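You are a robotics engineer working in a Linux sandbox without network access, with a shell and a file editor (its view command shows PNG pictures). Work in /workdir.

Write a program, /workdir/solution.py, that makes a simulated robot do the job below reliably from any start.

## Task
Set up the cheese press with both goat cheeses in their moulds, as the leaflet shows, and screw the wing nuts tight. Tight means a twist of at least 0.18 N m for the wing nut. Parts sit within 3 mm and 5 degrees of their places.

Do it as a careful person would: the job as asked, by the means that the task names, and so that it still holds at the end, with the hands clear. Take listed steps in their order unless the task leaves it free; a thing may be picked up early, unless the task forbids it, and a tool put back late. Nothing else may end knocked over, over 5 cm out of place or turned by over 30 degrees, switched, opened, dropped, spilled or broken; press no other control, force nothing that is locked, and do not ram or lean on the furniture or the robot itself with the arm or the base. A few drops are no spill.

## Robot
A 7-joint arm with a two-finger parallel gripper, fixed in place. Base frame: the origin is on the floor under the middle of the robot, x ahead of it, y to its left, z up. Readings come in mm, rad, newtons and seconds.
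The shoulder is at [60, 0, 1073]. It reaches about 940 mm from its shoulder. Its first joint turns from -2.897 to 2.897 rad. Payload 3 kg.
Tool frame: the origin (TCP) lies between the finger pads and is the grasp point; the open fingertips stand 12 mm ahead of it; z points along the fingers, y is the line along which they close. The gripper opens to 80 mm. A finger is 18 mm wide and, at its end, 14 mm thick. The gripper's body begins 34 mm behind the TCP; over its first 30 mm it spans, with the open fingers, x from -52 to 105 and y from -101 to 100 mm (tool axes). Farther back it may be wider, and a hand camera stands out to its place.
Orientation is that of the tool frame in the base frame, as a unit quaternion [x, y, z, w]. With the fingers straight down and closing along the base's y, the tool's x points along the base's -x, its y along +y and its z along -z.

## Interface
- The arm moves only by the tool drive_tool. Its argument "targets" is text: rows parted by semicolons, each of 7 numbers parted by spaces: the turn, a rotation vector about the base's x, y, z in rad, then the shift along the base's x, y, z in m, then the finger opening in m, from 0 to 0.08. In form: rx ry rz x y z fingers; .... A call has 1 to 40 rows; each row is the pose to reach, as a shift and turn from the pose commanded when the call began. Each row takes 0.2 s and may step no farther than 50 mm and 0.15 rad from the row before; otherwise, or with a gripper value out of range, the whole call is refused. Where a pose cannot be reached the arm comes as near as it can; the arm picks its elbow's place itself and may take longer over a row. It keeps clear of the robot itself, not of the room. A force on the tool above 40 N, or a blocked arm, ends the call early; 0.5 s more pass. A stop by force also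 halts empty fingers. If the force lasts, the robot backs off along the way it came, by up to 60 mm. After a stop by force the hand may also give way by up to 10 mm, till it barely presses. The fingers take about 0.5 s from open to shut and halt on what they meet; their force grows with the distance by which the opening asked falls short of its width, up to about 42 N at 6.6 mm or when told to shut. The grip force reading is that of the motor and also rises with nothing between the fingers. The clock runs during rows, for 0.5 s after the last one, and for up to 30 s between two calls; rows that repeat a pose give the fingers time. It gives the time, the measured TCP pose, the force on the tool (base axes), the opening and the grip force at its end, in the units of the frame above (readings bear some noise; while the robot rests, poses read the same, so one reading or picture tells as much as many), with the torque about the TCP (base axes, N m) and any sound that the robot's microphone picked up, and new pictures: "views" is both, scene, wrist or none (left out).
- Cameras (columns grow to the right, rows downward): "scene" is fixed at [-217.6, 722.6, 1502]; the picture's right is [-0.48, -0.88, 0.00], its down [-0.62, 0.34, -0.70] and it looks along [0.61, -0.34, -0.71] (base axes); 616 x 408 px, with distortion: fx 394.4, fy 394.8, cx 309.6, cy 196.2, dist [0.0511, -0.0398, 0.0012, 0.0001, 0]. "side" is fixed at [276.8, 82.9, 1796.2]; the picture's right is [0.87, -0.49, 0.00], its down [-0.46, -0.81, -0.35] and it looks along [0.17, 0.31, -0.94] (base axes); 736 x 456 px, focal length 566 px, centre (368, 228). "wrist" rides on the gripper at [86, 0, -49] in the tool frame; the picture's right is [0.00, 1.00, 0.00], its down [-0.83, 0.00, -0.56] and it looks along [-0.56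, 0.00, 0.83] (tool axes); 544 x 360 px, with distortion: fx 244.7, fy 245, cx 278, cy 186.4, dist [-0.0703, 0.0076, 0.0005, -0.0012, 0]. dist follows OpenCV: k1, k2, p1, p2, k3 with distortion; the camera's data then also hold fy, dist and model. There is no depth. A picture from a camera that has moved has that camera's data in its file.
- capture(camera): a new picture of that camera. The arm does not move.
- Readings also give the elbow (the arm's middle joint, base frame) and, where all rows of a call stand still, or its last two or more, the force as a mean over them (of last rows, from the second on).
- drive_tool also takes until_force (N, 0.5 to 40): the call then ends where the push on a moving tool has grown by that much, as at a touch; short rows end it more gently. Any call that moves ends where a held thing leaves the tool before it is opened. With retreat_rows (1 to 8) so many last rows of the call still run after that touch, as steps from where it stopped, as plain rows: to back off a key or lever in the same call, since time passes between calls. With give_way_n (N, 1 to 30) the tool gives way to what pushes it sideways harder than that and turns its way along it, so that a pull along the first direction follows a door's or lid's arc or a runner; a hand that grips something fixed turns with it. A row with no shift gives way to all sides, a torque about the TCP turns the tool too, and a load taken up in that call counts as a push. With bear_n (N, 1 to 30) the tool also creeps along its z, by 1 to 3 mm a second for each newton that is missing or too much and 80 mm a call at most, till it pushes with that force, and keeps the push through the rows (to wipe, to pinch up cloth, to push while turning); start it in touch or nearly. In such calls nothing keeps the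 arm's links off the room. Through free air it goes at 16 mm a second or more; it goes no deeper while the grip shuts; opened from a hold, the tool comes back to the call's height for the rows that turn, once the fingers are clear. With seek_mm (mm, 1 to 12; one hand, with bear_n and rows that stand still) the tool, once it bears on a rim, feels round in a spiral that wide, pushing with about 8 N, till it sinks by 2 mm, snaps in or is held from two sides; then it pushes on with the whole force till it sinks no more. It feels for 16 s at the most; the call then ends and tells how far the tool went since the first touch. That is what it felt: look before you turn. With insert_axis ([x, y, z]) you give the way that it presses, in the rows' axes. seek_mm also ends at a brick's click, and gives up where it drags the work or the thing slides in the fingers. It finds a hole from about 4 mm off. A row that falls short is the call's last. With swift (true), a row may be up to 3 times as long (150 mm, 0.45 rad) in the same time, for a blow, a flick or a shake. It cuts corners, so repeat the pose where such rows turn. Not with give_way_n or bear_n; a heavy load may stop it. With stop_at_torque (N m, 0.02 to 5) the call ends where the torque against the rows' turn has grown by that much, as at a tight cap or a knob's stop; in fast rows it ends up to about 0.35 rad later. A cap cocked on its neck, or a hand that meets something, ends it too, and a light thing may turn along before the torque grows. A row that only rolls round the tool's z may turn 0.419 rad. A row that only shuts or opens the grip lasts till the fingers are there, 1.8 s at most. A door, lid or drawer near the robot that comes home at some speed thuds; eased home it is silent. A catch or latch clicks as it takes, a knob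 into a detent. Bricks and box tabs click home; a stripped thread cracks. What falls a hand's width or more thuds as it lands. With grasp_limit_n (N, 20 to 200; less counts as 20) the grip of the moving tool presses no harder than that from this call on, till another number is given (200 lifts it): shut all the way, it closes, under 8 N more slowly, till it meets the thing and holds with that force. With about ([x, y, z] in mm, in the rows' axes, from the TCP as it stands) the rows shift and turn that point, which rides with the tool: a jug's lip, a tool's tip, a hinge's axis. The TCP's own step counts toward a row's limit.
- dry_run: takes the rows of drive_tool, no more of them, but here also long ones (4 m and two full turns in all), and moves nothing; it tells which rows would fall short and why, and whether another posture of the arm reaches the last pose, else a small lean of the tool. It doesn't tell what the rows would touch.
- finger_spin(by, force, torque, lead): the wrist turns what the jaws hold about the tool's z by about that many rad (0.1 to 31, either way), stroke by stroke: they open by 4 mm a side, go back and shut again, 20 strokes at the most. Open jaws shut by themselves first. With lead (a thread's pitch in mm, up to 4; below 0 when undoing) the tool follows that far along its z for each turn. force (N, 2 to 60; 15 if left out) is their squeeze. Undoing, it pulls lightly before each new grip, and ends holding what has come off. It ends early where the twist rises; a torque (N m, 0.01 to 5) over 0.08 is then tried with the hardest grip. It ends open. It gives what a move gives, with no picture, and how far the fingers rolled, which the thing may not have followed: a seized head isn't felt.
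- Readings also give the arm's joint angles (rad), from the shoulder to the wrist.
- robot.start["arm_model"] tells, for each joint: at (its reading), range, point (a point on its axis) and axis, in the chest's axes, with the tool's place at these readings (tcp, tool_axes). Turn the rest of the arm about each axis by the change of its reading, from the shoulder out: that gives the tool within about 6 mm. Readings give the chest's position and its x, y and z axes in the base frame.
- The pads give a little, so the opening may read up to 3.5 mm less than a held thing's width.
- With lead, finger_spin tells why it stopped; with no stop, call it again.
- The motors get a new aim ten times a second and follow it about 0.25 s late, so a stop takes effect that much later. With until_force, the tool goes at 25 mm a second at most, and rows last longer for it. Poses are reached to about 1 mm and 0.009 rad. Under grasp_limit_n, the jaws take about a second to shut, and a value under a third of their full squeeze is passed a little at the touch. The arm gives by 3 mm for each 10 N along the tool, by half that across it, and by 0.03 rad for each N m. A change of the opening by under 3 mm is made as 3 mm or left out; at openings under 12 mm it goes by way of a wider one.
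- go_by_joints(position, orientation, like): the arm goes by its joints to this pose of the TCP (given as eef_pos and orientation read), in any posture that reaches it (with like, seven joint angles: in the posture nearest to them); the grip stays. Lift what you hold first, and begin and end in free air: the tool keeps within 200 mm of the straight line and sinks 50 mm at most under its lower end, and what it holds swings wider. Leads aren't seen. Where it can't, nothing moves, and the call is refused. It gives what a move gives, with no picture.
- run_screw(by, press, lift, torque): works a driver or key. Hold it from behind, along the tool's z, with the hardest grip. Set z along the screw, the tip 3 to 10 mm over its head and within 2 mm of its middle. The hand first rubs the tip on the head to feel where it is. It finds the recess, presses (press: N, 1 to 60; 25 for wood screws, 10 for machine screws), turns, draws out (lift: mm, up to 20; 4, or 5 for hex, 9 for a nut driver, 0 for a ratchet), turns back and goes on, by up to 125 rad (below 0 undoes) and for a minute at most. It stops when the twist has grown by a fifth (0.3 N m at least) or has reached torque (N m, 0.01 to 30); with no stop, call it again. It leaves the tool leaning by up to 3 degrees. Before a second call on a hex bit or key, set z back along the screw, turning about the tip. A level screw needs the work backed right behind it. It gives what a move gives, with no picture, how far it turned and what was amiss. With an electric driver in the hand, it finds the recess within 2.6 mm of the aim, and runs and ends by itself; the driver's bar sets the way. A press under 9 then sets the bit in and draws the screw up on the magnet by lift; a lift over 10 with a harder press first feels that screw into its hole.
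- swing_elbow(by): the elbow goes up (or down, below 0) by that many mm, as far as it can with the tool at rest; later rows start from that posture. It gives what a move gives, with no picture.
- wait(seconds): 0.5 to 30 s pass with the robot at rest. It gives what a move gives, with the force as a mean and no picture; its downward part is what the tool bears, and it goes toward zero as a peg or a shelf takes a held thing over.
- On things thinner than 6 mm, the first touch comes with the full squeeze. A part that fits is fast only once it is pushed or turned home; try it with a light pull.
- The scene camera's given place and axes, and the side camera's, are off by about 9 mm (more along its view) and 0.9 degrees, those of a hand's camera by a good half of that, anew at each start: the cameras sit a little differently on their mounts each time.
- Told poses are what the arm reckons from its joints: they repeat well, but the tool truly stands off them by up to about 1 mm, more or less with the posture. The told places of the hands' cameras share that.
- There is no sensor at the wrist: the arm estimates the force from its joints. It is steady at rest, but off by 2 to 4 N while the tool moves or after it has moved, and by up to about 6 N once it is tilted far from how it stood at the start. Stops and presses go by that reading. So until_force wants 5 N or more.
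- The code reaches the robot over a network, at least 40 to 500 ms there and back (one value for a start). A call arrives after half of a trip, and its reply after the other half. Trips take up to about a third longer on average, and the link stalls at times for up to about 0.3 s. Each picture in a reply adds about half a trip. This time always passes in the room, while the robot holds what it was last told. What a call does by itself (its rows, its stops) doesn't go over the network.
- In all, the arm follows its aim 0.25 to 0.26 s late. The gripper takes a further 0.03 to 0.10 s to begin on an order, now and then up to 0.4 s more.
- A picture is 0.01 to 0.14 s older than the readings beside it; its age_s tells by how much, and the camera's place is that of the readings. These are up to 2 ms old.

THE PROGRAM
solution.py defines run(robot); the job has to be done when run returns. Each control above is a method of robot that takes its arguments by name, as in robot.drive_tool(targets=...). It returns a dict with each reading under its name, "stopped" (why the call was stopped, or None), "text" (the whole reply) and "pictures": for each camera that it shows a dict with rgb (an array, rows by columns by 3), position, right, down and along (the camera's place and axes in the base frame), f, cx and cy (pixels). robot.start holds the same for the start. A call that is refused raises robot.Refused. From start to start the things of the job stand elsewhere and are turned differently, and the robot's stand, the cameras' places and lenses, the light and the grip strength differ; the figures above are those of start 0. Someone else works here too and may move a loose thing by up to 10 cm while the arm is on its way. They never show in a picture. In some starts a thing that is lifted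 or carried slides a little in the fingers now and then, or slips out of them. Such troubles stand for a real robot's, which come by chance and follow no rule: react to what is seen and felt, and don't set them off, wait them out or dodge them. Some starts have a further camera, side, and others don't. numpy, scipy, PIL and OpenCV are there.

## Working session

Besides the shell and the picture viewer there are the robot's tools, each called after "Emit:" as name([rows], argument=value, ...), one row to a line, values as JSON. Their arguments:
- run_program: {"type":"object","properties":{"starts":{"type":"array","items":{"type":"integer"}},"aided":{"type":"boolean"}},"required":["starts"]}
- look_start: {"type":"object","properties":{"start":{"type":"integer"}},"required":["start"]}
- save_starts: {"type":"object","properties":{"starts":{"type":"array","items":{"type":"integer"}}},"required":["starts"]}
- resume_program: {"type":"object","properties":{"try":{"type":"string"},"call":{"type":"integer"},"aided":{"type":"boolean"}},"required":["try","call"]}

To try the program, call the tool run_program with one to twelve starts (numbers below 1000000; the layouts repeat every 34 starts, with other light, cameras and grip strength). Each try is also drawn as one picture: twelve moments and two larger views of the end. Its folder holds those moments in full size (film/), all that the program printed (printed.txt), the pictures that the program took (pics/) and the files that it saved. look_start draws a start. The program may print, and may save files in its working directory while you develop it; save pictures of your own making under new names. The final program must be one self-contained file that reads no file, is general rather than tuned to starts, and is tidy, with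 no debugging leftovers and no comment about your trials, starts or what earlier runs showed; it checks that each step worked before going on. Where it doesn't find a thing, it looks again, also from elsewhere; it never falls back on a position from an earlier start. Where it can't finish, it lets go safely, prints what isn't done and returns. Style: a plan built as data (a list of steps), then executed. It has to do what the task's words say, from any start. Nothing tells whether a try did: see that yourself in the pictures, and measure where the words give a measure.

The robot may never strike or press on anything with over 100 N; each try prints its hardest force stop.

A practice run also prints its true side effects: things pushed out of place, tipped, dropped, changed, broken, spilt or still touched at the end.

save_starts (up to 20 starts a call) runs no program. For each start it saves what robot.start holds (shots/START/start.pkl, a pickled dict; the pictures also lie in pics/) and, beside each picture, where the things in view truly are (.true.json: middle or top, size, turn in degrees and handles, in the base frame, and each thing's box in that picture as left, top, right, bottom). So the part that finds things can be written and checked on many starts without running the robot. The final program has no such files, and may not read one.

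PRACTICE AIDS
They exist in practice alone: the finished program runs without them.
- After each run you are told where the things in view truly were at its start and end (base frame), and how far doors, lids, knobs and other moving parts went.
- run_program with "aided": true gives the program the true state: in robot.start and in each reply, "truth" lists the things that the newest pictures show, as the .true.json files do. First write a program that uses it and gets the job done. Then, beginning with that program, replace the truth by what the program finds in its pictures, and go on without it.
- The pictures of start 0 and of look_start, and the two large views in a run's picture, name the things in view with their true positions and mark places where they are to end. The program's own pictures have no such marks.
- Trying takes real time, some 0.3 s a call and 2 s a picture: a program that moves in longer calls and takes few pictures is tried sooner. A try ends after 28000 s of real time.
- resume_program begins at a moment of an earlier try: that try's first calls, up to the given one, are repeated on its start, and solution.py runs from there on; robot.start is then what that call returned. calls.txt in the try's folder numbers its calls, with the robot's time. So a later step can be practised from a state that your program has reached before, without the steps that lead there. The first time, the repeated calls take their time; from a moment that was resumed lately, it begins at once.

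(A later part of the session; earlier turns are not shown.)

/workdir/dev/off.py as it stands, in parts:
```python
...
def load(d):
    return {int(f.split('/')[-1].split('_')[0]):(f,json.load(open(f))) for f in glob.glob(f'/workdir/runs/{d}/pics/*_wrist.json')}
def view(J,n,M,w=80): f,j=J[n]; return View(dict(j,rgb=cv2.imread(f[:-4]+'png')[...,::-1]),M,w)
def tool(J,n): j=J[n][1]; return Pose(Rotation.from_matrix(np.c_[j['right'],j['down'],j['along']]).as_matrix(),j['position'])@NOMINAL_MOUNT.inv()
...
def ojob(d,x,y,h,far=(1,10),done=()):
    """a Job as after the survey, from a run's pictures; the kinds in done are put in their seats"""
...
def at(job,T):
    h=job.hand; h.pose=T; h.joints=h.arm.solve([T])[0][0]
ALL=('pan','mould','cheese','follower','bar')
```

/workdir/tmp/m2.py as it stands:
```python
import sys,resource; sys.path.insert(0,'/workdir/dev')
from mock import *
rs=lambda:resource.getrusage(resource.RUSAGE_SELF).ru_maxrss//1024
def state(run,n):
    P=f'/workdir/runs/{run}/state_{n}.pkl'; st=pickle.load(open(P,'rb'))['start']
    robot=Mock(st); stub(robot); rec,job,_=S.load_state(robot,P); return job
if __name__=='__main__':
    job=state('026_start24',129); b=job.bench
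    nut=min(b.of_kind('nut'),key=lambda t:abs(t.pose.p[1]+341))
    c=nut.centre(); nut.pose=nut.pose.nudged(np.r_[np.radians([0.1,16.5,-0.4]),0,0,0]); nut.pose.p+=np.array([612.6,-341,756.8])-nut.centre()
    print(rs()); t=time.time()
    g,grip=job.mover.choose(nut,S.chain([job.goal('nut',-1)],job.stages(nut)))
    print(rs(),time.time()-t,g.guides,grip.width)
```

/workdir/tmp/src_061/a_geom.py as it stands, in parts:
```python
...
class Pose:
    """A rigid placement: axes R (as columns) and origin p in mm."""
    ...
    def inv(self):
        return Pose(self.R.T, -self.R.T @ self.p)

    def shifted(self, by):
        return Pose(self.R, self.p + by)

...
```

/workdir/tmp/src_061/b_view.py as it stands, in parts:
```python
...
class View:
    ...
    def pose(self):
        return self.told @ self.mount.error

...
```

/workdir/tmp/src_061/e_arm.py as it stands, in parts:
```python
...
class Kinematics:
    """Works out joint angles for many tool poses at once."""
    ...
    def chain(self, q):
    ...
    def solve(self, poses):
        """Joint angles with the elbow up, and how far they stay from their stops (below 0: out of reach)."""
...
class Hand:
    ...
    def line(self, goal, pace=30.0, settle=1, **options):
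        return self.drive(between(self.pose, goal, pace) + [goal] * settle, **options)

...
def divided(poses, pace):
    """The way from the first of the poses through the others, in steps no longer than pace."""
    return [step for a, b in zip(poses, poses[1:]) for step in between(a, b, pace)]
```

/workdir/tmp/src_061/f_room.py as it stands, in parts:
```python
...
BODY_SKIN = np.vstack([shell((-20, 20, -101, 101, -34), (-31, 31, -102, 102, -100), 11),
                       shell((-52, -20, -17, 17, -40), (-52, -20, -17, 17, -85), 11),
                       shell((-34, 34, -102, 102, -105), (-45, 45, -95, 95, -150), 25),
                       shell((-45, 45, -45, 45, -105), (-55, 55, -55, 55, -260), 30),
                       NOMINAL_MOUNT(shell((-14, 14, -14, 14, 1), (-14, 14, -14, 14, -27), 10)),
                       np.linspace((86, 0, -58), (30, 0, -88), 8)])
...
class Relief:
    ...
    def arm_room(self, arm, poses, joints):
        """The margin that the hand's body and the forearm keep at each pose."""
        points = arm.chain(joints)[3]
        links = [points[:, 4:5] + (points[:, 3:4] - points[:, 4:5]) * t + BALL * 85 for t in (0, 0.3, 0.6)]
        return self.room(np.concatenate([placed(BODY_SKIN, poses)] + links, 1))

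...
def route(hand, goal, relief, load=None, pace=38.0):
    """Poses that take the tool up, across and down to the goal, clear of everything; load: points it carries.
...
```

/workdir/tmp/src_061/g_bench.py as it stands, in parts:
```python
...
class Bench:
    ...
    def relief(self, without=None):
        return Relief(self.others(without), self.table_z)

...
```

View /workdir/tmp/s.png

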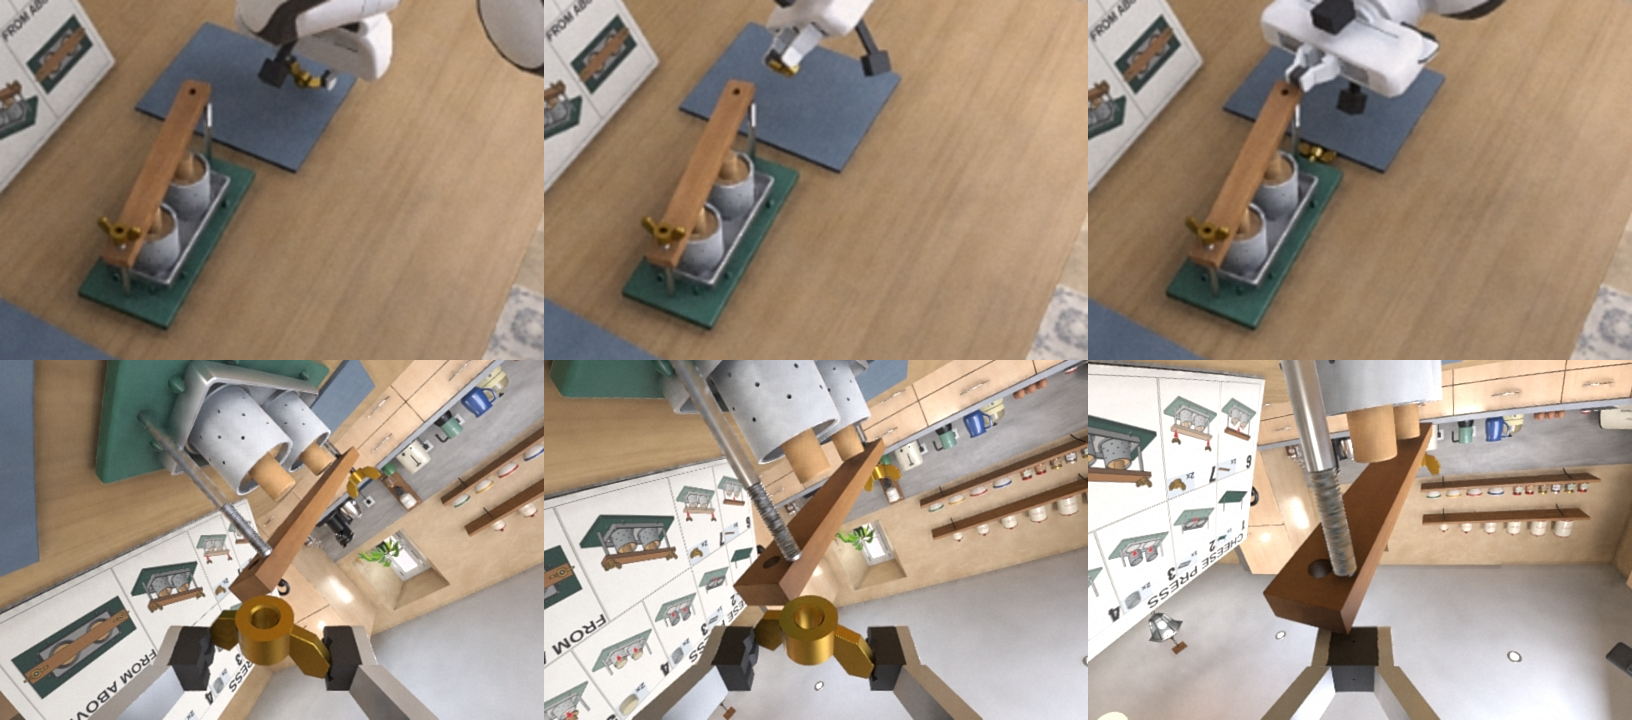

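```bash
cd /workdir && cat > tmp/a.py <<'E'
import sys; sys.path.insert(0,'dev')
from off import *
job,J=ojob('061_start223',561,363,-41,done=ALL)
B=job.bench; pts=B.base.pose(np.array([[102,0,124.],[102,0,104],[60,0,104]]))
for n in sorted(J):
    if 243<=n<=337:
        v=view(J,n,job.hand.mount); c=v.pose().inv()(pts)
        uv=c[:,:2]/c[:,2:]*245+(278,186)
        if (c[:,2]>20).all() and ((uv>(0,0))&(uv<(544,360))).all(1).any(): print(n,uv.round())
ims=[]
for n in (271,273,277):
    im=cv2.imread(J[n][0][:-4]+'png'); ims.append(cv2.resize(im[120:220,170:290],None,fx=4,fy=4,interpolation=cv2.INTER_CUBIC))
cv2.imwrite('tmp/s.png',np.hstack(ims))
E
python3 tmp/a.py; sed -n 222,236p runs/061_start223/calls.txt | tr '\n' ';'
```

```text
243 [[255.   3.]
 [258.  10.]
 [264. 129.]]
271 [[219. 144.]
 [221. 161.]
 [226. 179.]]
273 [[219. 144.]
 [221. 161.]
 [226. 179.]]
277 [[220. 167.]
 [222. 182.]
 [227. 202.]]
337 [[263. 242.]
 [260. 187.]
 [298. 129.]]
222 616.8 s drive_tool;223 620.2 s drive_tool;224 625.8 s drive_tool;225 628.1 s drive_tool;226 632.0 s drive_tool;227 632.9 s drive_tool;228 634.6 s drive_tool;229 636.2 s drive_tool;230 643.2 s drive_tool;231 644.4 s swing_elbow;232 644.4 s capture;233 645.4 s drive_tool;234 649.4 s drive_tool;235 650.5 s drive_tool;236 652.1 s drive_tool;
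```

View /workdir/tmp/s.png

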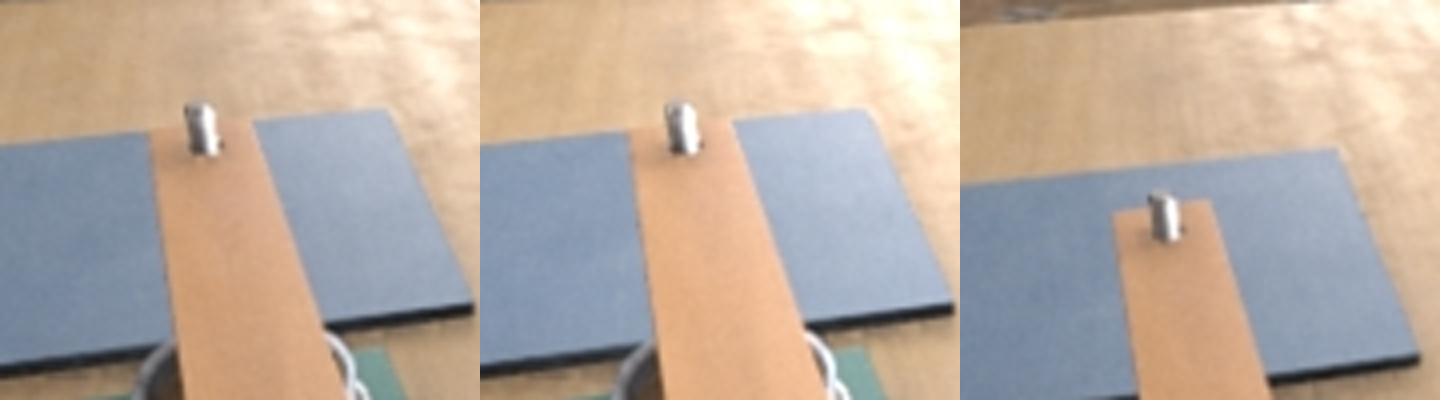

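```bash
cd /workdir && cat > tmp/a.py <<'E'
import sys; sys.path.insert(0,'dev')
from off import *
np.set_printoptions(linewidth=200,suppress=True)
job,J=ojob('061_start223',561,363,-41,done=ALL)
B=job.bench; bar=job.parts['bar',0]; P=bar.pose(bar.shape.skin); h=job.hand
rel=B.relief()
def near(T):
    body=T(BODY_SKIN); d=np.linalg.norm(body[:,None]-P[None],axis=2); i,k=np.unravel_index(d.argmin(),d.shape)
    return d.min().round(),BODY_SKIN[i].round(),B.base.pose.inv()(P[k]).round(),T.inv()(P[k]).round()
ns=[n for n in sorted(J) if 277<=n<=330]
for a,b in zip(ns,ns[1:]):
    T=tool(J,a); G=tool(J,b); print(a,B.base.pose.inv()(T.p).round(),'z',(B.base.pose.R.T@T.R[:,2]).round(2),*near(T),end=' | ')
    if np.linalg.norm(T.p-G.p)>3:
        at(job,T); h.opening=30; h.width=30; way=route(h,G,rel)
        if way: 
            fine=divided([T]+way,8); r=[near(p) for p in fine]; i=np.argmin([x[0] for x in r]); print('route',len(way),B.base.pose.inv()(fine[i].p).round(),*r[i],end='')
    print()
E
python3 tmp/a.py
```

```text
277 [-107.    2.  184.] z [ 0.95 -0.3  -0.  ] 33.0 [-52.  -8. -40.] [-118.   13.  111.] [-73.  -8. -14.] | route 20 [-75.  10. 184.] 25.0 [-52.  17. -40.] [-118.    9.  111.] [-76.  16. -33.]
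278 [328. 115.  74.] z [ 0.19  0.28 -0.94] 107.0 [ -34.  102. -105.] [118.  13. 111.] [ -85.  196. -102.] | route 17 [328. 115.  74.] 108.0 [ -34.  102. -105.] [118.  13. 111.] [ -94.  191. -102.]
280 [330. 108.  73.] z [ 0.19  0.29 -0.94] 136.0 [ -40.  -98. -128.] [118.  15. 109.] [-170. -125. -101.] | 
284 [329. 108.  73.] z [ 0.19  0.29 -0.94] 135.0 [ -40.  -98. -128.] [118.  15. 109.] [-170. -125. -101.] | route 9 [339. 135.  48.] 82.0 [ -53.    0. -234.] [118.  13. 111.] [-134.    1. -223.]
285 [339. 135.  48.] z [ 0.62  0.34 -0.71] 82.0 [ -53.    0. -234.] [118.  13. 111.] [-134.    1. -223.] | route 12 [339. 135.  55.] 87.0 [ -53.    0. -234.] [118.  13. 111.] [-139.    1. -218.]
289 [327. 113.  76.] z [ 0.19  0.29 -0.94] 123.0 [ -40.   98. -128.] [118.   6. 111.] [-145.  158. -104.] | route 14 [328. 113.  76.] 126.0 [ -40.   98. -128.] [118.   2. 111.] [-151.  154. -105.]
290 [329. 108.  74.] z [ 0.19  0.29 -0.94] 135.0 [ -40.  -98. -128.] [118.  15. 109.] [-170. -124. -100.] | 
294 [328. 108.  74.] z [ 0.19  0.29 -0.94] 135.0 [ -40.  -98. -128.] [118.  15. 109.] [-170. -124. -100.] | route 7 [343. 128.  53.] 80.0 [ -53.  -53. -234.] [118. -13. 111.] [-113. -105. -224.]
295 [343. 128.  53.] z [ 0.43  0.63 -0.64] 80.0 [ -53.  -53. -234.] [118. -13. 111.] [-113. -105. -224.] | route 6 [282. 109.  61.] 69.0 [ -48.  -48. -157.] [118.  13. 111.] [-116.  -58. -147.]
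303 [274. 106.  61.] z [ 0.32  0.55 -0.77] 69.0 [ -48.  -48. -157.] [118.  13. 111.] [-115.  -51. -141.] | route 37 [280. 113.  91.] 52.0 [ -34.  102. -105.] [118.  13. 111.] [ -63.  144. -109.]
304 [292. 125.  76.] z [ 0.17  0.3  -0.94] 95.0 [  34. -102. -105.] [118.  13. 111.] [ 119. -144.  -97.] | 
306 [293. 125.  76.] z [ 0.17  0.3  -0.94] 96.0 [  34. -102. -105.] [118.  13. 111.] [ 120. -143.  -97.] | route 10 [208. 120. 169.] 66.0 [  20. -101.  -34.] [118.  13. 111.] [  49. -143.    7.]
307 [208. 120. 169.] z [ 0.17  0.3  -0.94] 66.0 [  20. -101.  -34.] [118.  13. 111.] [  49. -143.    7.] | route 24 [210. 119. 169.] 68.0 [  20. -101.  -34.] [118.  13. 111.] [  58. -140.    7.]
308 [321.  54. 168.] z [ 0.18  0.29 -0.94] 131.0 [-20. 101. -34.] [118. -13. 111.] [-109.  192.   -2.] | 
311 [321.  54. 168.] z [ 0.18  0.29 -0.94] 131.0 [-20. 101. -34.] [118. -13. 111.] [-108.  193.   -2.] | route 12 [321.  54. 176.] 134.0 [-20. 101. -34.] [118. -13. 111.] [-108.  195.    5.]
312 [331. 116. 190.] z [ 0.17  0.29 -0.94] 201.0 [-52.  17. -40.] [118.  13. 111.] [-246.   37.    8.] | 
314 [330. 115. 191.] z [ 0.17  0.29 -0.94] 201.0 [-52.  17. -40.] [118.  13. 111.] [-246.   37.    9.] | route 7 [325. 116.  74.] 157.0 [-52.  17. -85.] [118.  15. 109.] [-208.   22. -102.]
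315 [325. 116.  74.] z [ 0.19  0.28 -0.94] 157.0 [-52.  17. -85.] [118.  15. 109.] [-208.   22. -102.] | route 33 [327. 115.  77.] 105.0 [ -34.  102. -105.] [118.  15. 109.] [-62. 203. -99.]
316 [333. 115.  77.] z [ 0.19  0.28 -0.94] 129.0 [  40.  -98. -128.] [118.   9. 111.] [ 151. -159. -102.] | route 39 [346. 135.  47.] 93.0 [ -45.  -95. -150.] [118.  15. 109.] [-116. -122. -205.]
317 [346. 135.  47.] z [ 0.4   0.59 -0.71] 93.0 [ -45.  -95. -150.] [118.  15. 109.] [-116. -122. -205.] | route 51 [346. 135.  55.] 95.0 [ -45.  -95. -150.] [118.  15. 109.] [-121. -122. -199.]
323 [273. -57.  37.] z [-0.45  0.56 -0.69] 125.0 [ 97. -14. -40.] [118. -13. 111.] [142. -96.  43.] | route 2 [273. -57.  45.] 127.0 [ 97. -14. -40.] [118. -13. 111.] [137. -96.  48.]
327 [272. -57.  74.] z [-0.45  0.57 -0.69] 136.0 [ 97. -14. -40.] [118. -13. 111.] [115. -95.  68.] | route 11 [259. -81.  84.] 50.0 [113.   5. -63.] [118. -15. 109.] [154.   4. -35.]
328 [259. -81.  84.] z [ 0.21  0.27 -0.94] 50.0 [113.   5. -63.] [118. -15. 109.] [154.   4. -35.] | route 18 [260. -80.  84.] 50.0 [113.  14. -63.] [118. -13. 111.] [154.  12. -36.]
329 [286. -36.  83.] z [-0.21 -0.28 -0.94] 77.0 [ 20. 101. -34.] [118. -13. 111.] [ 33. 168.   2.] | route 15 [278. -60.  53.] 53.0 [113.  14. -63.] [118. -15. 109.] [164.  24. -57.]
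```

```bash
cd /workdir && cat > tmp/a.py <<'E'
import sys; sys.path.insert(0,'dev')
from off import *
np.set_printoptions(linewidth=200,suppress=True)
job,J=ojob('061_start223',561,363,-41,done=ALL)
B=job.bench; bar=job.parts['bar',0]; P=bar.pose(bar.shape.skin); h=job.hand
rel=B.relief(); inv=B.base.pose.inv()
for n,dz in ((285,-35),(295,-42),(303,0),(303,-45),(317,-35),(323,-25)):
    T=tool(J,n).shifted(Z*dz); q,s=h.arm.solve([T]); pts=h.arm.chain(q)[3][0]
    body=T(BODY_SKIN); d=np.linalg.norm(body[:,None]-P[None],axis=2); i,k=np.unravel_index(d.argmin(),d.shape)
    print(n,dz,q[0].round(2),'body',d.min().round(),BODY_SKIN[i].round(),'bar pt in tool',T.inv()(P[k]).round(),'room',rel.arm_room(h.arm,[T],q))
    print('   elbow',inv(pts[3]).round(),'p5',inv(pts[4]).round(),'p6',inv(pts[5]).round(),'p7',inv(pts[6]).round(),'p6 in tool',T.inv()(pts[5]).round(), 'd',np.linalg.norm(P-pts[5],axis=1).min().round())
E
python3 tmp/a.py; sed -n 243,262p runs/061_start223/calls.txt | tr '\n' ';'
```

```text
285 -35 [ 0.3   1.6   0.    0.5  -0.8   0.5  -2.02] body 56.0 [ -55.    0. -260.] bar pt in tool [-110.    1. -248.] room [-1.]
   elbow [  23. -337.  241.] p5 [222. -22. 118.] p6 [222. -22. 118.] p7 [274.  95.  65.] p6 in tool [ -51.   81. -200.] d 105.0
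295 -42 [ 0.25  1.51  0.    0.77 -0.19 -0.02 -2.96] body 57.0 [ -55.  -55. -260.] bar pt in tool [ -81. -105. -251.] room [-1.]
   elbow [  38. -339.  268.] p5 [235. -57.  79.] p6 [235. -57.  79.] p7 [299.  66.  76.] p6 in tool [ -87.   16. -207.] d 126.0
303 0 [ 0.33  1.08  0.    1.39  0.04 -0.01 -2.83] body 69.0 [ -48.  -48. -157.] bar pt in tool [-115.  -51. -141.] room [12.]
   elbow [  16. -328.  410.] p5 [170. -64. 163.] p6 [170. -64. 163.] p7 [242.  51. 137.] p6 in tool [ -84.   27. -207.] d 90.0
303 -45 [ 0.34  1.19  0.    1.3   0.07 -0.04 -2.85] body 40.0 [ -50.  -50. -182.] bar pt in tool [ -88.  -61. -175.] room [-1.]
   elbow [  18. -322.  373.] p5 [168. -63. 118.] p6 [168. -63. 118.] p7 [242.  51.  92.] p6 in tool [ -84.   25. -207.] d 70.0
317 -35 [ 0.27  1.56  0.    0.63 -0.02  0.16 -3.13] body 74.0 [ -55.  -55. -260.] bar pt in tool [-106. -107. -247.] room [-1.]
   elbow [  31. -339.  252.] p5 [231. -39.  96.] p6 [231. -39.  96.] p7 [306.  77.  83.] p6 in tool [ -88.    1. -207.] d 115.0
323 -25 [0.06 0.94 0.   1.54 1.09 0.94 0.87] body 122.0 [ 97. -14. -40.] bar pt in tool [158. -97.  26.] room [-1.]
   elbow [  74. -391.  452.] p5 [ 290. -183.  198.] p6 [ 290. -183.  198.] p7 [ 318. -112.   82.] p6 in tool [  57.  -67. -207.] d 256.0
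243 673.4 s drive_tool;244 675.4 s drive_tool;245 676.4 s drive_tool;246 678.2 s drive_tool;247 681.6 s drive_tool;248 685.6 s drive_tool;249 687.0 s swing_elbow;250 688.3 s swing_elbow;251 689.6 s swing_elbow;252 689.6 s capture;253 699.7 s drive_tool;254 701.4 s drive_tool;255 704.5 s drive_tool;256 706.3 s drive_tool;257 710.0 s drive_tool;258 710.8 s drive_tool;259 712.4 s drive_tool;260 714.5 s drive_tool;261 723.0 s drive_tool;262 724.4 s swing_elbow;
```

```bash
cd /workdir && cat > tmp/a.py <<'E'
import sys; sys.path.insert(0,'dev')
from off import *
import pickle
np.set_printoptions(linewidth=200,suppress=True)
def proj(c,P):
    d=(np.atleast_2d(P)-c['position']); x=d@np.array([c['right'],c['down'],c['along']]).T
    u=x[:,:2]/x[:,2:]
    if c.get('dist') is not None:
        k=c['dist']; r2=(u**2).sum(1,keepdims=True); u=u*(1+k[0]*r2+k[1]*r2**2)
    return u*c['f']+(c['cx'],c['cy']),x[:,2]
def draw(c,im,arm,q,S=3,half=130):
    R,p,ax,pt=[a[0] for a in arm.chain(np.array([q]))]
    im=cv2.resize(im,None,fx=S,fy=S,interpolation=cv2.INTER_CUBIC)
    def P(x): return tuple(((proj(c,x)[0][0]+.5)*S).astype(int))
    for t in (0,.3,.6):
        x=pt[4]+(pt[3]-pt[4])*t; cv2.circle(im,P(x),int(85*c['f']/proj(c,x)[1][0]*S),(0,200,0),1)
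    for k in range(-150,151,50): cv2.circle(im,P(pt[5]+ax[5]*k),3,(0,0,255) if k>0 else (255,0,0),-1)
    cv2.line(im,P(pt[3]),P(pt[4]),(0,200,200),1)
    for x in Pose(R,p)(BODY_SKIN[::3]): cv2.circle(im,P(x),1,(255,0,255),-1)
    cx,cy=P(pt[5]); im=cv2.copyMakeBorder(im,400,400,400,400,0); 
    print(ax[5].round(2),(pt[5]-pt[4]).round(),np.linalg.norm(pt[3]-pt[4]), pt[3].round(), pt[4].round(), ax[4].round(2))
    return im[cy+400-300:cy+400+330,cx+400-300:cx+400+300]
st=pickle.load(open('shots/224/start.pkl','rb')); arm=Kinematics(st); ims=[]
for cam,S in (('side',2),('scene',3)):
    c=st['pictures'][cam]; ims.append(draw(c,c['rgb'][...,::-1].copy(),arm,st['joint angles'],S))
q=[-0.269, 0.571, -0.187, 2.108, 1.433, 0.396, 0.421]
for f,S in (('194_side',3),('193_scene',4)):
    c=json.load(open(f'runs/063_start224/pics/{f}.json')); ims.append(draw(c,cv2.imread(f'runs/063_start224/pics/{f}.png'),arm,q,S))
ims=[cv2.resize(i,(600,630)) for i in ims]
cv2.imwrite('tmp/s.png',np.vstack([np.hstack(ims[:2]),np.hstack(ims[2:])]))
E
python3 tmp/a.py
```

```text
[ 0.25  0.97 -0.  ] [0. 0. 0.] 392.77771706023447 [   9.   -0. 1396.] [ 351.  -93. 1226.] [ 0.77 -0.2  -0.61]
[ 0.25  0.97 -0.  ] [0. 0. 0.] 392.77771706023447 [   9.   -0. 1396.] [ 351.  -93. 1226.] [ 0.77 -0.2  -0.61]
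[ 0.88 -0.2   0.43] [-0.  0.  0.] 392.77771706023435 [ 286.  -78. 1295.] [ 499. -209.  992.] [ 0.38 -0.27 -0.89]
[ 0.88 -0.2   0.43] [-0.  0.  0.] 392.77771706023435 [ 286.  -78. 1295.] [ 499. -209.  992.] [ 0.38 -0.27 -0.89]
```

View /workdir/tmp/s.png

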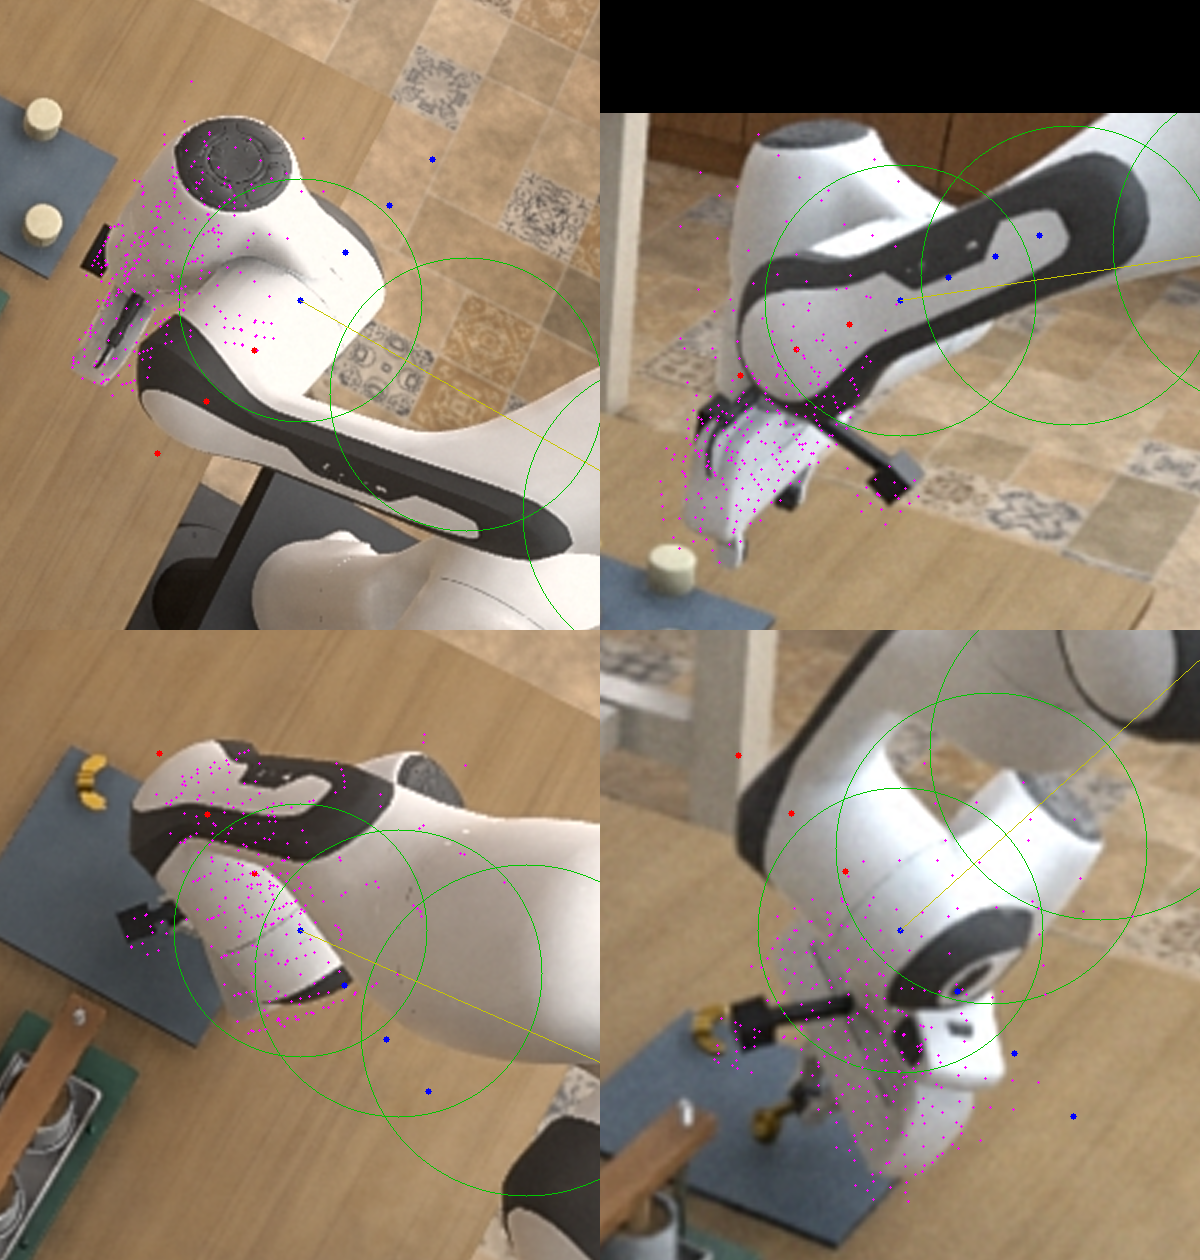

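```bash
cd /workdir; cat cover.sh mkrest.sh; cat dev/mock.py; cat tmp/m5.py; ls dev tmp/*.py | tr '\n' ' '; nproc
```

```text
#!/bin/bash
cd /workdir; export OMP_NUM_THREADS=1 OPENBLAS_NUM_THREADS=1; (python3 dev/cover.py 4 6 11 13 18 19 20 > tmp/c1.txt 2>&1 & python3 dev/cover.py 26 29 31 33 7 8 9 > tmp/c2.txt 2>&1; wait); cat tmp/c1.txt tmp/c2.txt
#!/bin/bash
cd /workdir; cat src/z_run.py dev/trace.py dev/rest.py > tmp/main.py; ./build.sh tmp/main.py; (cd tmp; python3 -c "import sys; sys.path.insert(0,'..'); import solution"); date -u
# kinematic mock: runs the program's logic with perfect knowledge and blank pictures
import sys,pickle,os,time,numpy as np
os.chdir('/workdir/tmp'); sys.path.insert(0,'/workdir')
import solution as S
from solution import Pose,Rotation,Z,X,Y,turn
class Mock:
    class Refused(Exception): pass
    def __init__(s,start,now=None):
        s.start=now or start; s.arm=S.Kinematics(start); r=s.start; s.pose=Pose(Rotation.from_quat(r['orientation']).as_matrix(),r['eef_pos']); s.w=80.; s.t=0; s.block=0; s.worst=9; s.q=np.array(r['joint angles'])
        s.pic=dict(pickle.load(open('/workdir/shots/0/start.pkl','rb'))['pictures']['wrist']); s.pic['rgb']=s.pic['rgb']*0+128; s.pics=0
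    def reply(s,views=None,stopped=None):
        q,sl=s.q[None],s.arm.slack(s.q[None]); r={'time_s':s.t,'eef_pos':list(s.pose.p),'orientation':list(Rotation.from_matrix(s.pose.R).as_quat()),'grip_width':s.w,'gripper_force':10*(s.block>0),'wrist_force':[0,0,0],'moment':[0,0,0.5*(s.block==18)],'joint angles':list(q[0]),'stopped':stopped,'text':'','pictures':{}}
        if sl[0]<0: print('UNREACHABLE',s.pose.p)
        if views:
            c=s.pose@S.NOMINAL_MOUNT; s.pics+=1; r['pictures']['wrist']=dict(s.pic,position=c.p,right=c.R[:,0],down=c.R[:,1],along=c.R[:,2])
        return r
    def capture(s,camera): return s.reply(camera)
    def swing_elbow(s,by): s.q=s.arm.solve([s.pose])[0][0]; return s.reply()
    def wait(s,seconds): s.t+=seconds; return s.reply()
    def drive_tool(s,targets,views=None,**k):
        rows=np.array([r.split() for r in targets.split(';')],float); assert len(rows)<=40; prev=s.pose
        for r in rows:
            p=s.pose.nudged(r[:6]*(1,1,1,1e3,1e3,1e3)); d=prev.step_to(p); a=np.linalg.norm(d[:3]); roll=abs(d[:3]@p.R[:,2])>0.999*a
            assert np.linalg.norm(d[3:])<=50 and a<=(0.419 if roll else 0.15) and 0<=r[6]<=.08,(d,r); tr=s.arm.follow(s.q,S.between(prev,p,13)); prev=p
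            if tr is None: print('FELL SHORT',p.p.round(),s.q.round(2)); s.q=s.arm.solve([p])[0][0]
            else: s.q=tr[-1]
        if k.get('until_force')==6 and len(rows)>3 and not s.block: p=p.shifted(Z*5)
        s.pose=p; s.w=max(rows[-1,6]*1000,s.block); s.t+=.2*len(rows)+.8
        if rows[-1,6]*1000>s.block+3: s.block=0
        return s.reply(views)
def stub(robot):
    S.support=lambda *a,**k:(0.8,1000.); S.fit=lambda *a,**k:None; S.Palette.match=lambda *a:1.0
    sq=S.Mover.__dict__.get('_sq') or S.Mover.squeeze; S.Mover._sq=sq
    def squeeze(self,kind,width): robot.block=max(width-1,2); self.hand.grip(0)
    def close(self): self.idle_twists.append(0); robot.block=18; self.hand.grip(0)
    S.Screwer.close=close
    S.Mover.squeeze=squeeze
if __name__=='__main__':
    tape=pickle.load(open(sys.argv[1]+'/tape.pkl','rb')); n=int(sys.argv[2])
    robot=Mock(pickle.load(open('/workdir/shots/0/start.pkl','rb')),[r for a,k,r in tape][n]); stub(robot); t=time.time(); S.run(robot); print('mock done',robot.t,robot.pics,time.time()-t)
# coverage of dropped bars / pans / moulds anywhere on their way
import sys; sys.path.insert(0,'/workdir/tmp')
from m2 import *
np.set_printoptions(precision=0,suppress=True,linewidth=200)
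import glob,re
def settle(t,R,xy,rel,free=True):
    best=None
    for pitch in (range(-36,37,2) if free else [0]):
        for roll in ((-10,-5,0,5,10) if free else [0]):
            R2=turn(Z,S.heading(R[:,0]))@turn(Y,pitch)@turn(X,roll)@turn(Z,-S.heading(R[:,0]))@R
            p=Pose(R2,np.r_[xy,740]-R2@t.shape.centre); p.p[2]+=rel.shortfall(p(t.shape.points),0); h=p(t.shape.centre)[2]
            if best is None or h<best[0]-0.05: best=h,p
    return best[1]
def solve(job,t,side):
    b,m=job.bench,job.mover; out=[]; rel=b.relief(t)
    def shove():
        c,tool,sh,drag=min(m.shoves(t,b.relief(),rel),key=lambda w:w[0],default=[np.inf]*4)
        if c==np.inf: return False
        if S.on_edge(t): out.append('tip'); t.pose=settle(t,turn(Z,S.heading(t.pose.R[:,0])),(t.centre()+S.unit(sh)*22)[:2],rel)
        else: out.append('drag' if drag else 'push'); t.pose=t.pose.shifted(sh*0.85); t.pose.p[2]+=rel.shortfall(t.pose(t.shape.points),0)
        return True
    for _ in range(7):
        if S.on_edge(t) and shove(): continue
        g,grip=m.choose(t,S.chain([job.goal(t.kind,side)],job.stages(t)))
        if g and g.guides: return out+['final']
        if g:
            seats=g.seats(); t.pose=seats[m.landings(seats,grip.pose.inv(),grip.width,rel,g.drop)[0][1]]; out.append('rest')
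        elif not shove(): return out+['STUCK']
    return out+['LOOP']
if __name__=='__main__':
  if sys.argv[1]=='186':
    job=state('048_start186',147); t=job.bench.of_kind('bar')[0]; t0=time.time(); print(solve(job,t,0),time.time()-t0); sys.exit()
  rng=np.random.default_rng(int(sys.argv[1])); kind=sys.argv[2]
  for trial in range(int(sys.argv[3])):
    d=rng.choice(sorted(glob.glob('/workdir/runs/04[25]_start*'))).split('/')[-1]
    what={'bar':'lay the bar','pan':'set the pan','mould':'stand the right mould','nut':'set a wing nut on the left','follower':'put a follower on the right','cheese':'put a cheese into the right'}[kind]
    n=int(re.search('STEP '+what+r'.* call (\d+)',open(f'/workdir/runs/{d}/log.txt').read())[1])
    job=state(d,n); b=job.bench
    t=[x for x in b.of_kind(kind) if x not in job.parts.values()][0]; rel=b.relief(t); start=t.pose
    for _ in range(200):
        f=rng.uniform(0,1)**1.5; xy=(t.centre()*(1-f)+b.base.pose.p*f)[:2]+rng.normal(0,22,2)
        yaw=S.heading(start.R[:,0])+rng.normal(0,30) if kind in('bar','pan') else rng.uniform(0,360)
        R=turn(Z,yaw)@{'bar':[np.eye(3),turn(X,90)],'pan':[np.eye(3)]*2,'mould':[np.eye(3),turn(X,90)],'cheese':[np.eye(3),turn(X,90)],'follower':[np.eye(3),turn(X,112)],'nut':[turn(X,90)@turn(Z,17.8),turn(X,123)]}[kind][rng.choice(2)]
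        p=settle(t,R,xy,rel,kind in('bar','pan'))
        if p(t.shape.points)[:,2].min()<757 and p(t.shape.centre)[2]<790: break
    t.pose=p; t0=time.time(); uv=b.base.pose.inv()(t.centre())
    print(d[4:],kind,uv,'yaw%.0f tilt%.0f'%(S.heading(b.base.pose.R.T@p.R[:,0]),p.tilt()),*solve(job,t,1 if kind not in('bar','pan') else 0),'%.0fs'%(time.time()-t0),flush=True)
tmp/a.py tmp/b1.py tmp/b2.py tmp/b3.py tmp/b4.py tmp/b5.py tmp/b6.py tmp/c1.py tmp/c2.py tmp/c3.py tmp/col.py tmp/col2.py tmp/drop.py tmp/e1.py tmp/e2.py tmp/e3.py tmp/e4.py tmp/e5.py tmp/f1.py tmp/f2.py tmp/fo.py tmp/h1.py tmp/h2.py tmp/h3.py tmp/h4.py tmp/i1.py tmp/i2.py tmp/i3.py tmp/j061.py tmp/low.py tmp/low2.py tmp/m1.py tmp/m10.py tmp/m2.py tmp/m3.py tmp/m4.py tmp/m5.py tmp/m6.py tmp/m7.py tmp/m8.py tmp/m9.py tmp/main.py tmp/mont.py tmp/n1.py tmp/n2.py tmp/n3.py tmp/n4.py tmp/o1.py tmp/o10.py tmp/o11.py tmp/o2.py tmp/o3.py tmp/o4.py tmp/o5.py tmp/o6.py tmp/o7.py tmp/o8.py tmp/o9.py tmp/p1.py tmp/p156.py tmp/p2.py tmp/p3.py tmp/p4.py tmp/probe.py tmp/q1.py tmp/q2.py tmp/s186.py tmp/solution_047.py tmp/solution_051.py tmp/solution_054.py tmp/solution_055.py tmp/solution_061.py tmp/stages.py tmp/tr.py tmp/track.py tmp/v1.py tmp/v2.py tmp/v3.py tmp/v4.py tmp/v5.py tmp/v6.py tmp/w1.py tmp/xlib.py tmp/z1.py  dev: ba.py collect.py cover.py dbg.py dims.py dims2.py ed.py exp1.py exp2.py exp3.py exp4.py exp5.py exp6.py exp7.py exp8.py exp9.py exp_drag.py full.py gt.py handfit.py judge.py lg.sh lib.py mock.py off.py offs.py ortho.py rest.py sum.py survey_only.py trace.py 2
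```

```bash
cd /workdir && cat src/h_grips.py; grep -n "BALL" src/*.py
```

```text
# ---------------------------------------------------------------- ways to hold the parts

# the width of a round part where it is held, and the height of the fingertips over its foot
ROUND_HOLDS = {"mould": (56, MOULD_H - 18), "cheese": (46, CHEESE_H - 14), "follower": (22, FOLLOWER_H - 15)}


class Grip:
    """The tool's pose in a part's frame, the width that it holds there, and how little it is liked.

    A makeshift grip only serves to bring the part to where it can be taken better."""

    def __init__(self, pose, width, cost=0.0, gap=7.0, makeshift=False):
        self.pose, self.width, self.cost, self.opening, self.makeshift = pose, width, cost, width + 2 * gap, makeshift


def pinch(x, y, tips, yaw, pitch):
    """Fingers from above, leaning by pitch about the line on which they close, with their lowest corner at tips."""
    R, lean = turn(Z, yaw) @ DOWN @ turn(Y, pitch), np.radians(pitch)
    return Pose(R, (x, y, tips + 7 * np.cos(lean) + 9 * abs(np.sin(lean))) - 5 * R[:, 2])


def grips_for(thing, relief):
    if thing.kind == "nut":
        return [grip for yaw in range(0, 360, 15) for grip in nut_grips(thing, relief, yaw)]
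    if thing.kind == "pan":
        return [Grip(pinch(x, side * 38, 6, yaw, pitch), 2, (pitch / 15) ** 2 + abs(x) / 3, gap) for x in (0, -4, 4)
                for side in SIDES for yaw in (0, 180) for pitch in range(-40, 41, 10) for gap in (6, 3.5)]
    if thing.kind == "bar":
        return list(edge_grips() if on_edge(thing) else bar_grips())
    width, tips = ROUND_HOLDS[thing.kind]
    if 40 < thing.pose.tilt() < 135:
        yaws = heading(thing.pose.R[2]) + np.array([0, 180])
        return [Grip(pinch(0, 0, tips - 3, yaw, pitch), width) for yaw in yaws for pitch in range(-180, 180, 5)]
    standing = Pose() if thing.pose.tilt() < 90 else thing.pose.inv() @ thing.reversed()
    return [Grip(standing @ pinch(0, 0, tips, yaw, pitch), width, (pitch / 18) ** 2 + 7 / gap, gap)
            for yaw in range(0, 360, 15) for pitch in range(-60, 61, 10) for gap in (7, 3.5)]


def on_edge(thing):
    return thing.kind == "bar" and thing.pose.tilt() > 60


def bar_grips():
    """Pinches across the bar, also shallow ones, and askew ones that take it by two opposite edges."""
    rolls = [0] + [side * roll for side in SIDES for roll in np.r_[5:30:5, 30:51:2.5]]
    for roll, depth, x, side, pitch in product(rolls, (11, 9, 7, 5.5, 4), range(-105, 106, 15), SIDES,
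                                               (0, -10, 10, -20, 20, -35, 35)):
        cos, sin = np.cos(np.radians(roll)), abs(np.sin(np.radians(roll)))
        bitten = depth - abs(pitch) / 14
        if bitten > 3.9:
            tool = pinch(x * side, 0, BAR_H / 2 * cos - 15 * sin - depth, 90 + 90 * side, pitch)
            tool = Pose(turn(X, roll), Z * BAR_H / 2) @ tool
            cost = (pitch / 15) ** 2 + (roll / 10) ** 2 + abs(x - 15) / 20 + 200 / bitten ** 2
            for gap in (7, 4.5):
                yield Grip(tool, 30 * cos + BAR_H * sin, cost + 7 / gap, gap, abs(roll) > 10 or abs(x) > 70)


def edge_grips():
    """Pinches by the broad faces of a bar that is on edge, to bring it to where it can be tipped over."""
    for side, askew, depth, x, yaw, pitch in product(SIDES, (0, -12, 12, -24, 24), (16, 10), range(-90, 91, 15),
                                                     (0, 180), (0, -15, 15, -30, 30)):
        tool = Pose(turn(X, 90 * side + askew), Z * BAR_H / 2) @ pinch(x, 0, 15 - depth, yaw, pitch)
        cost = (pitch / 15) ** 2 + (askew / 10) ** 2 + abs(x) / 15 + 200 / depth ** 2
        yield Grip(tool, BAR_H, cost, 6 + abs(askew) / 4, True)


def bite(tools, points):
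    """How closing jaws meet the points, for each tool pose: the middle and the width of what they hold, how far
    within its pad the weaker contact lies, and a cost for contacts that are askew, pointed or off the pads' middle."""
    x, y, z = np.moveaxis(placed(points, [tool.inv() for tool in tools]), -1, 0)
    depth = np.minimum(9 - np.abs(x), 12 - z)
    fronts = np.array([np.where(depth > -1, side * y, -99) for side in SIDES])
    reach = fronts.max(-1)
    touched = (fronts > reach[..., None] - 0.8) & (depth > 0)
    low, high = (sign * np.where(touched, sign * np.array([x, z])[:, None], 99).min(-1) for sign in (1, -1))
    width = reach.sum(0)
    askew = np.degrees(np.arctan2(np.linalg.norm((low.max(1) - high.min(1)).clip(0), axis=0), width))
    cost = (askew / 12) ** 2 + 4 / (2 + (high - low)[0].max(0).clip(0)) + np.abs(high + low)[0].max(0) / 16
    return (reach[1] - reach[0]) / 2, width, np.where(touched, depth, 0).max(-1).min(0) * (askew < 24), cost


def nut_grips(nut, relief, yaw):
    """Level pinches of a nut as it lies, at that yaw to its wings and as low as the ground lets the fingers go.

    Only those across both wing tips, or across the boss of an upright nut, can set it on a rod."""
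    points, bearing = nut.pose(nut.shape.points), heading(nut.pose.R[:, 0]) + yaw
    ways = list(product(range(-16, 17, 4), (0, 7, 12, 17), (0, -5, 5, -15, 15, -25, 25, -35, 35, -45, 45)))
    tools = [pinch(*(nut.centre() + turn(Z, bearing) @ X * along)[:2], points[:, 2].min() + lift, bearing, pitch)
             for along, lift, pitch in ways]
    middles, widths, holds, _ = bite(tools, points)
    keep = np.flatnonzero(holds > 2)
    tools = [tools[i] @ Pose(p=Y * middles[i]) for i in keep]
    for gap in (10.0, 6.0, 3.0) if tools else ():
        swept = np.concatenate([finger_points(tools, widths[keep] + 2 * g) for g in (0, gap / 2, gap)], 1)
        raised = [tool.shifted(Z * rise) for tool, rise in zip(tools, (relief.shortfall(swept) + 1.2).clip(0))]
        for i, tool, _, width, hold, cost in zip(keep, raised, *bite(raised, points)):
            pitch = ways[i][2]
            if hold > min(2 + 0.07 * abs(pitch), 3.2) and width > widths[i] - 2:
                proper = width > 40 if yaw % 180 == 90 else yaw % 180 == 0 and width > 17 and nut.pose.tilt() < 25
                yield Grip(nut.pose.inv() @ tool, width, cost + 8 / hold + (pitch / 45) ** 2 + 3 / gap, gap, not proper)
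src/f_room.py:26:BALL = unit(np.array([(x, y, z) for x in (-1, 0, 1) for y in (-1, 0, 1) for z in (-1, 0) if x or y or z], float))
src/f_room.py:95:        links = [points[:, 4:5] + (points[:, 3:4] - points[:, 4:5]) * t + BALL * 85 for t in (0, 0.3, 0.6)]
src/i_moves.py:251:            load = np.vstack([load, -BALL * self.OVERHANG])
```

```bash
cd /workdir && cat tmp/m2.py tmp/m9.py dev/ed.py; cat dev/cover.py; ls -d runs/0{31,34,40,42,45}_start* | tr '\n' ' '; ls runs/045_start155
```

```text
import sys,resource; sys.path.insert(0,'/workdir/dev')
from mock import *
rs=lambda:resource.getrusage(resource.RUSAGE_SELF).ru_maxrss//1024
def state(run,n):
    P=f'/workdir/runs/{run}/state_{n}.pkl'; st=pickle.load(open(P,'rb'))['start']
    robot=Mock(st); stub(robot); rec,job,_=S.load_state(robot,P); return job
if __name__=='__main__':
    job=state('026_start24',129); b=job.bench
    nut=min(b.of_kind('nut'),key=lambda t:abs(t.pose.p[1]+341))
    c=nut.centre(); nut.pose=nut.pose.nudged(np.r_[np.radians([0.1,16.5,-0.4]),0,0,0]); nut.pose.p+=np.array([612.6,-341,756.8])-nut.centre()
    print(rs()); t=time.time()
    g,grip=job.mover.choose(nut,S.chain([job.goal('nut',-1)],job.stages(nut)))
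    print(rs(),time.time()-t,g.guides,grip.width)
import sys; sys.path.insert(0,'/workdir/tmp')
from m2 import *
import re
d='045_start156'; L=open(f'/workdir/runs/{d}/log.txt').read()
for what,spot in (('set a wing nut on the left',None),('set a wing nut on the left',(-63,35)),('set a wing nut on the left',(-100,30))):
    n=int(re.search('STEP '+what+r'.* call (\d+)',L)[1]); job=state(d,n); b=job.bench
    for t in b.of_kind('nut'): print(t.centre().round(),t.quality)
    if spot:
        t=b.of_kind('nut')[0]; R=b.base.pose.R@turn(Z,90)@turn(X,90)@turn(Z,17.8)
        t.pose=Pose(R,b.base.pose((*spot,30))-R@t.shape.centre); t.pose.p[2]+=754.5-t.pose(t.shape.points)[:,2].min(); job.tries[b.of_kind('nut')[1]]=5
        S.Bench.inspect=lambda s,t:(setattr(t,'quality',.8),True)[1]
        job.spare=lambda k,s:t
    ss=S.Mover.__dict__.get('_ss') or S.Mover.sidestep; S.Mover._ss=ss
    def side(s): p=s.hand.pose.p; ss(s); print('  sidestep',b.base.pose.R.T@(s.hand.pose.p-p))
    S.Mover.sidestep=side
    t0=time.time()
    try: job.place('nut',-1); print('placed',time.time()-t0)
    except S.Setback as e: print('setback',e)
def sub(p,a,b):
    p='/workdir/src/'+p; s=open(p).read(); assert s.count(a)==1,(p,a,s.count(a)); open(p,'w').write(s.replace(a,b))
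def block(p,a,b,new):
    p='/workdir/src/'+p; s=open(p).read(); i=s.index(a); j=s.index(b,i) if b else len(s); open(p,'w').write(s[:i]+new+s[j:])
# planner coverage: whole plan on the kinematic mock, with surveyed poses
import sys,pickle,re,time,io,contextlib
sys.path.insert(0,'/workdir/dev')
from mock import *
GT=pickle.load(open('/workdir/tmp/gt.pkl','rb'))
def one(n,things):
    robot=Mock(pickle.load(open(f'/workdir/shots/{n}/start.pkl','rb'))); stub(robot)
    def survey(b):
        b.things=[]
        for k,R,p in things:
            t=S.Thing(k,Pose(R,p)); t.quality=.8; b.things.append(t)
        b.base=b.of_kind('base')[0]; b.hand.line(b.hand.pose.shifted(Z*90))
    S.Bench.survey=survey
    S._LOG=io.StringIO(); t=time.time(); out=io.StringIO()
    with contextlib.redirect_stdout(out): S._run(S.Rec(robot))
    L=S._LOG.getvalue().split('\n')
    print(n,'t %.0f cpu %.0f'%(robot.t,time.time()-t),' '.join(l.split()[2][:3]+(':rest' if 'rest' in l else '')+':'+l.split()[-1]+('(%s)'%' '.join(l.split()[4:7]) if l.split()[2] in('nut','bar') else '') for l in L if 'CHOOSE' in l))
    for l in dict.fromkeys(out.getvalue().split('\n')):
        if l and 'took a twist' not in l and 'is set up' not in l and 'Not done' not in l: print('    ',l[:150])
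    sys.stdout.flush()
if __name__=='__main__':
    for f,(m,th) in GT.items():
        n=int(re.search(r'start(\d+)',f).group(1))
        if len(sys.argv)>1 and str(n) not in sys.argv[1:]: continue
        one(n,[x[:3] for x in th])
runs/031_start10 runs/031_start23 runs/031_start24 runs/031_start28 runs/031_start33 runs/031_start4 runs/031_start42 runs/031_start43 runs/031_start53 runs/031_start6 runs/034_start68 runs/034_start69 runs/034_start70 runs/034_start71 runs/034_start73 runs/034_start75 runs/034_start80 runs/034_start81 runs/034_start82 runs/034_start83 runs/034_start88 runs/034_start97 runs/040_start113 runs/040_start118 runs/040_start119 runs/040_start120 runs/040_start123 runs/040_start124 runs/040_start127 runs/040_start128 runs/040_start129 runs/040_start132 runs/040_start133 runs/040_start135 runs/042_start140 runs/042_start141 runs/042_start142 runs/042_start143 runs/042_start144 runs/042_start145 runs/042_start146 runs/042_start147 runs/042_start148 runs/042_start149 runs/042_start150 runs/042_start151 runs/045_start152 runs/045_start153 runs/045_start154 runs/045_start155 runs/045_start156 runs/045_start157 runs/045_start158 runs/045_start159 runs/045_start160 runs/045_start161 runs/045_start162 runs/045_start163 calls.txt
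film
film.png
log.txt
pics
printed.txt
solution.py
state_108.pkl
state_11.pkl
state_122.pkl
state_133.pkl
state_157.pkl
state_187.pkl
state_22.pkl
state_236.pkl
state_273.pkl
state_300.pkl
state_310.pkl
state_315.pkl
state_41.pkl
state_52.pkl
state_66.pkl
state_77.pkl
state_95.pkl
state_97.pkl
tape.pkl
```

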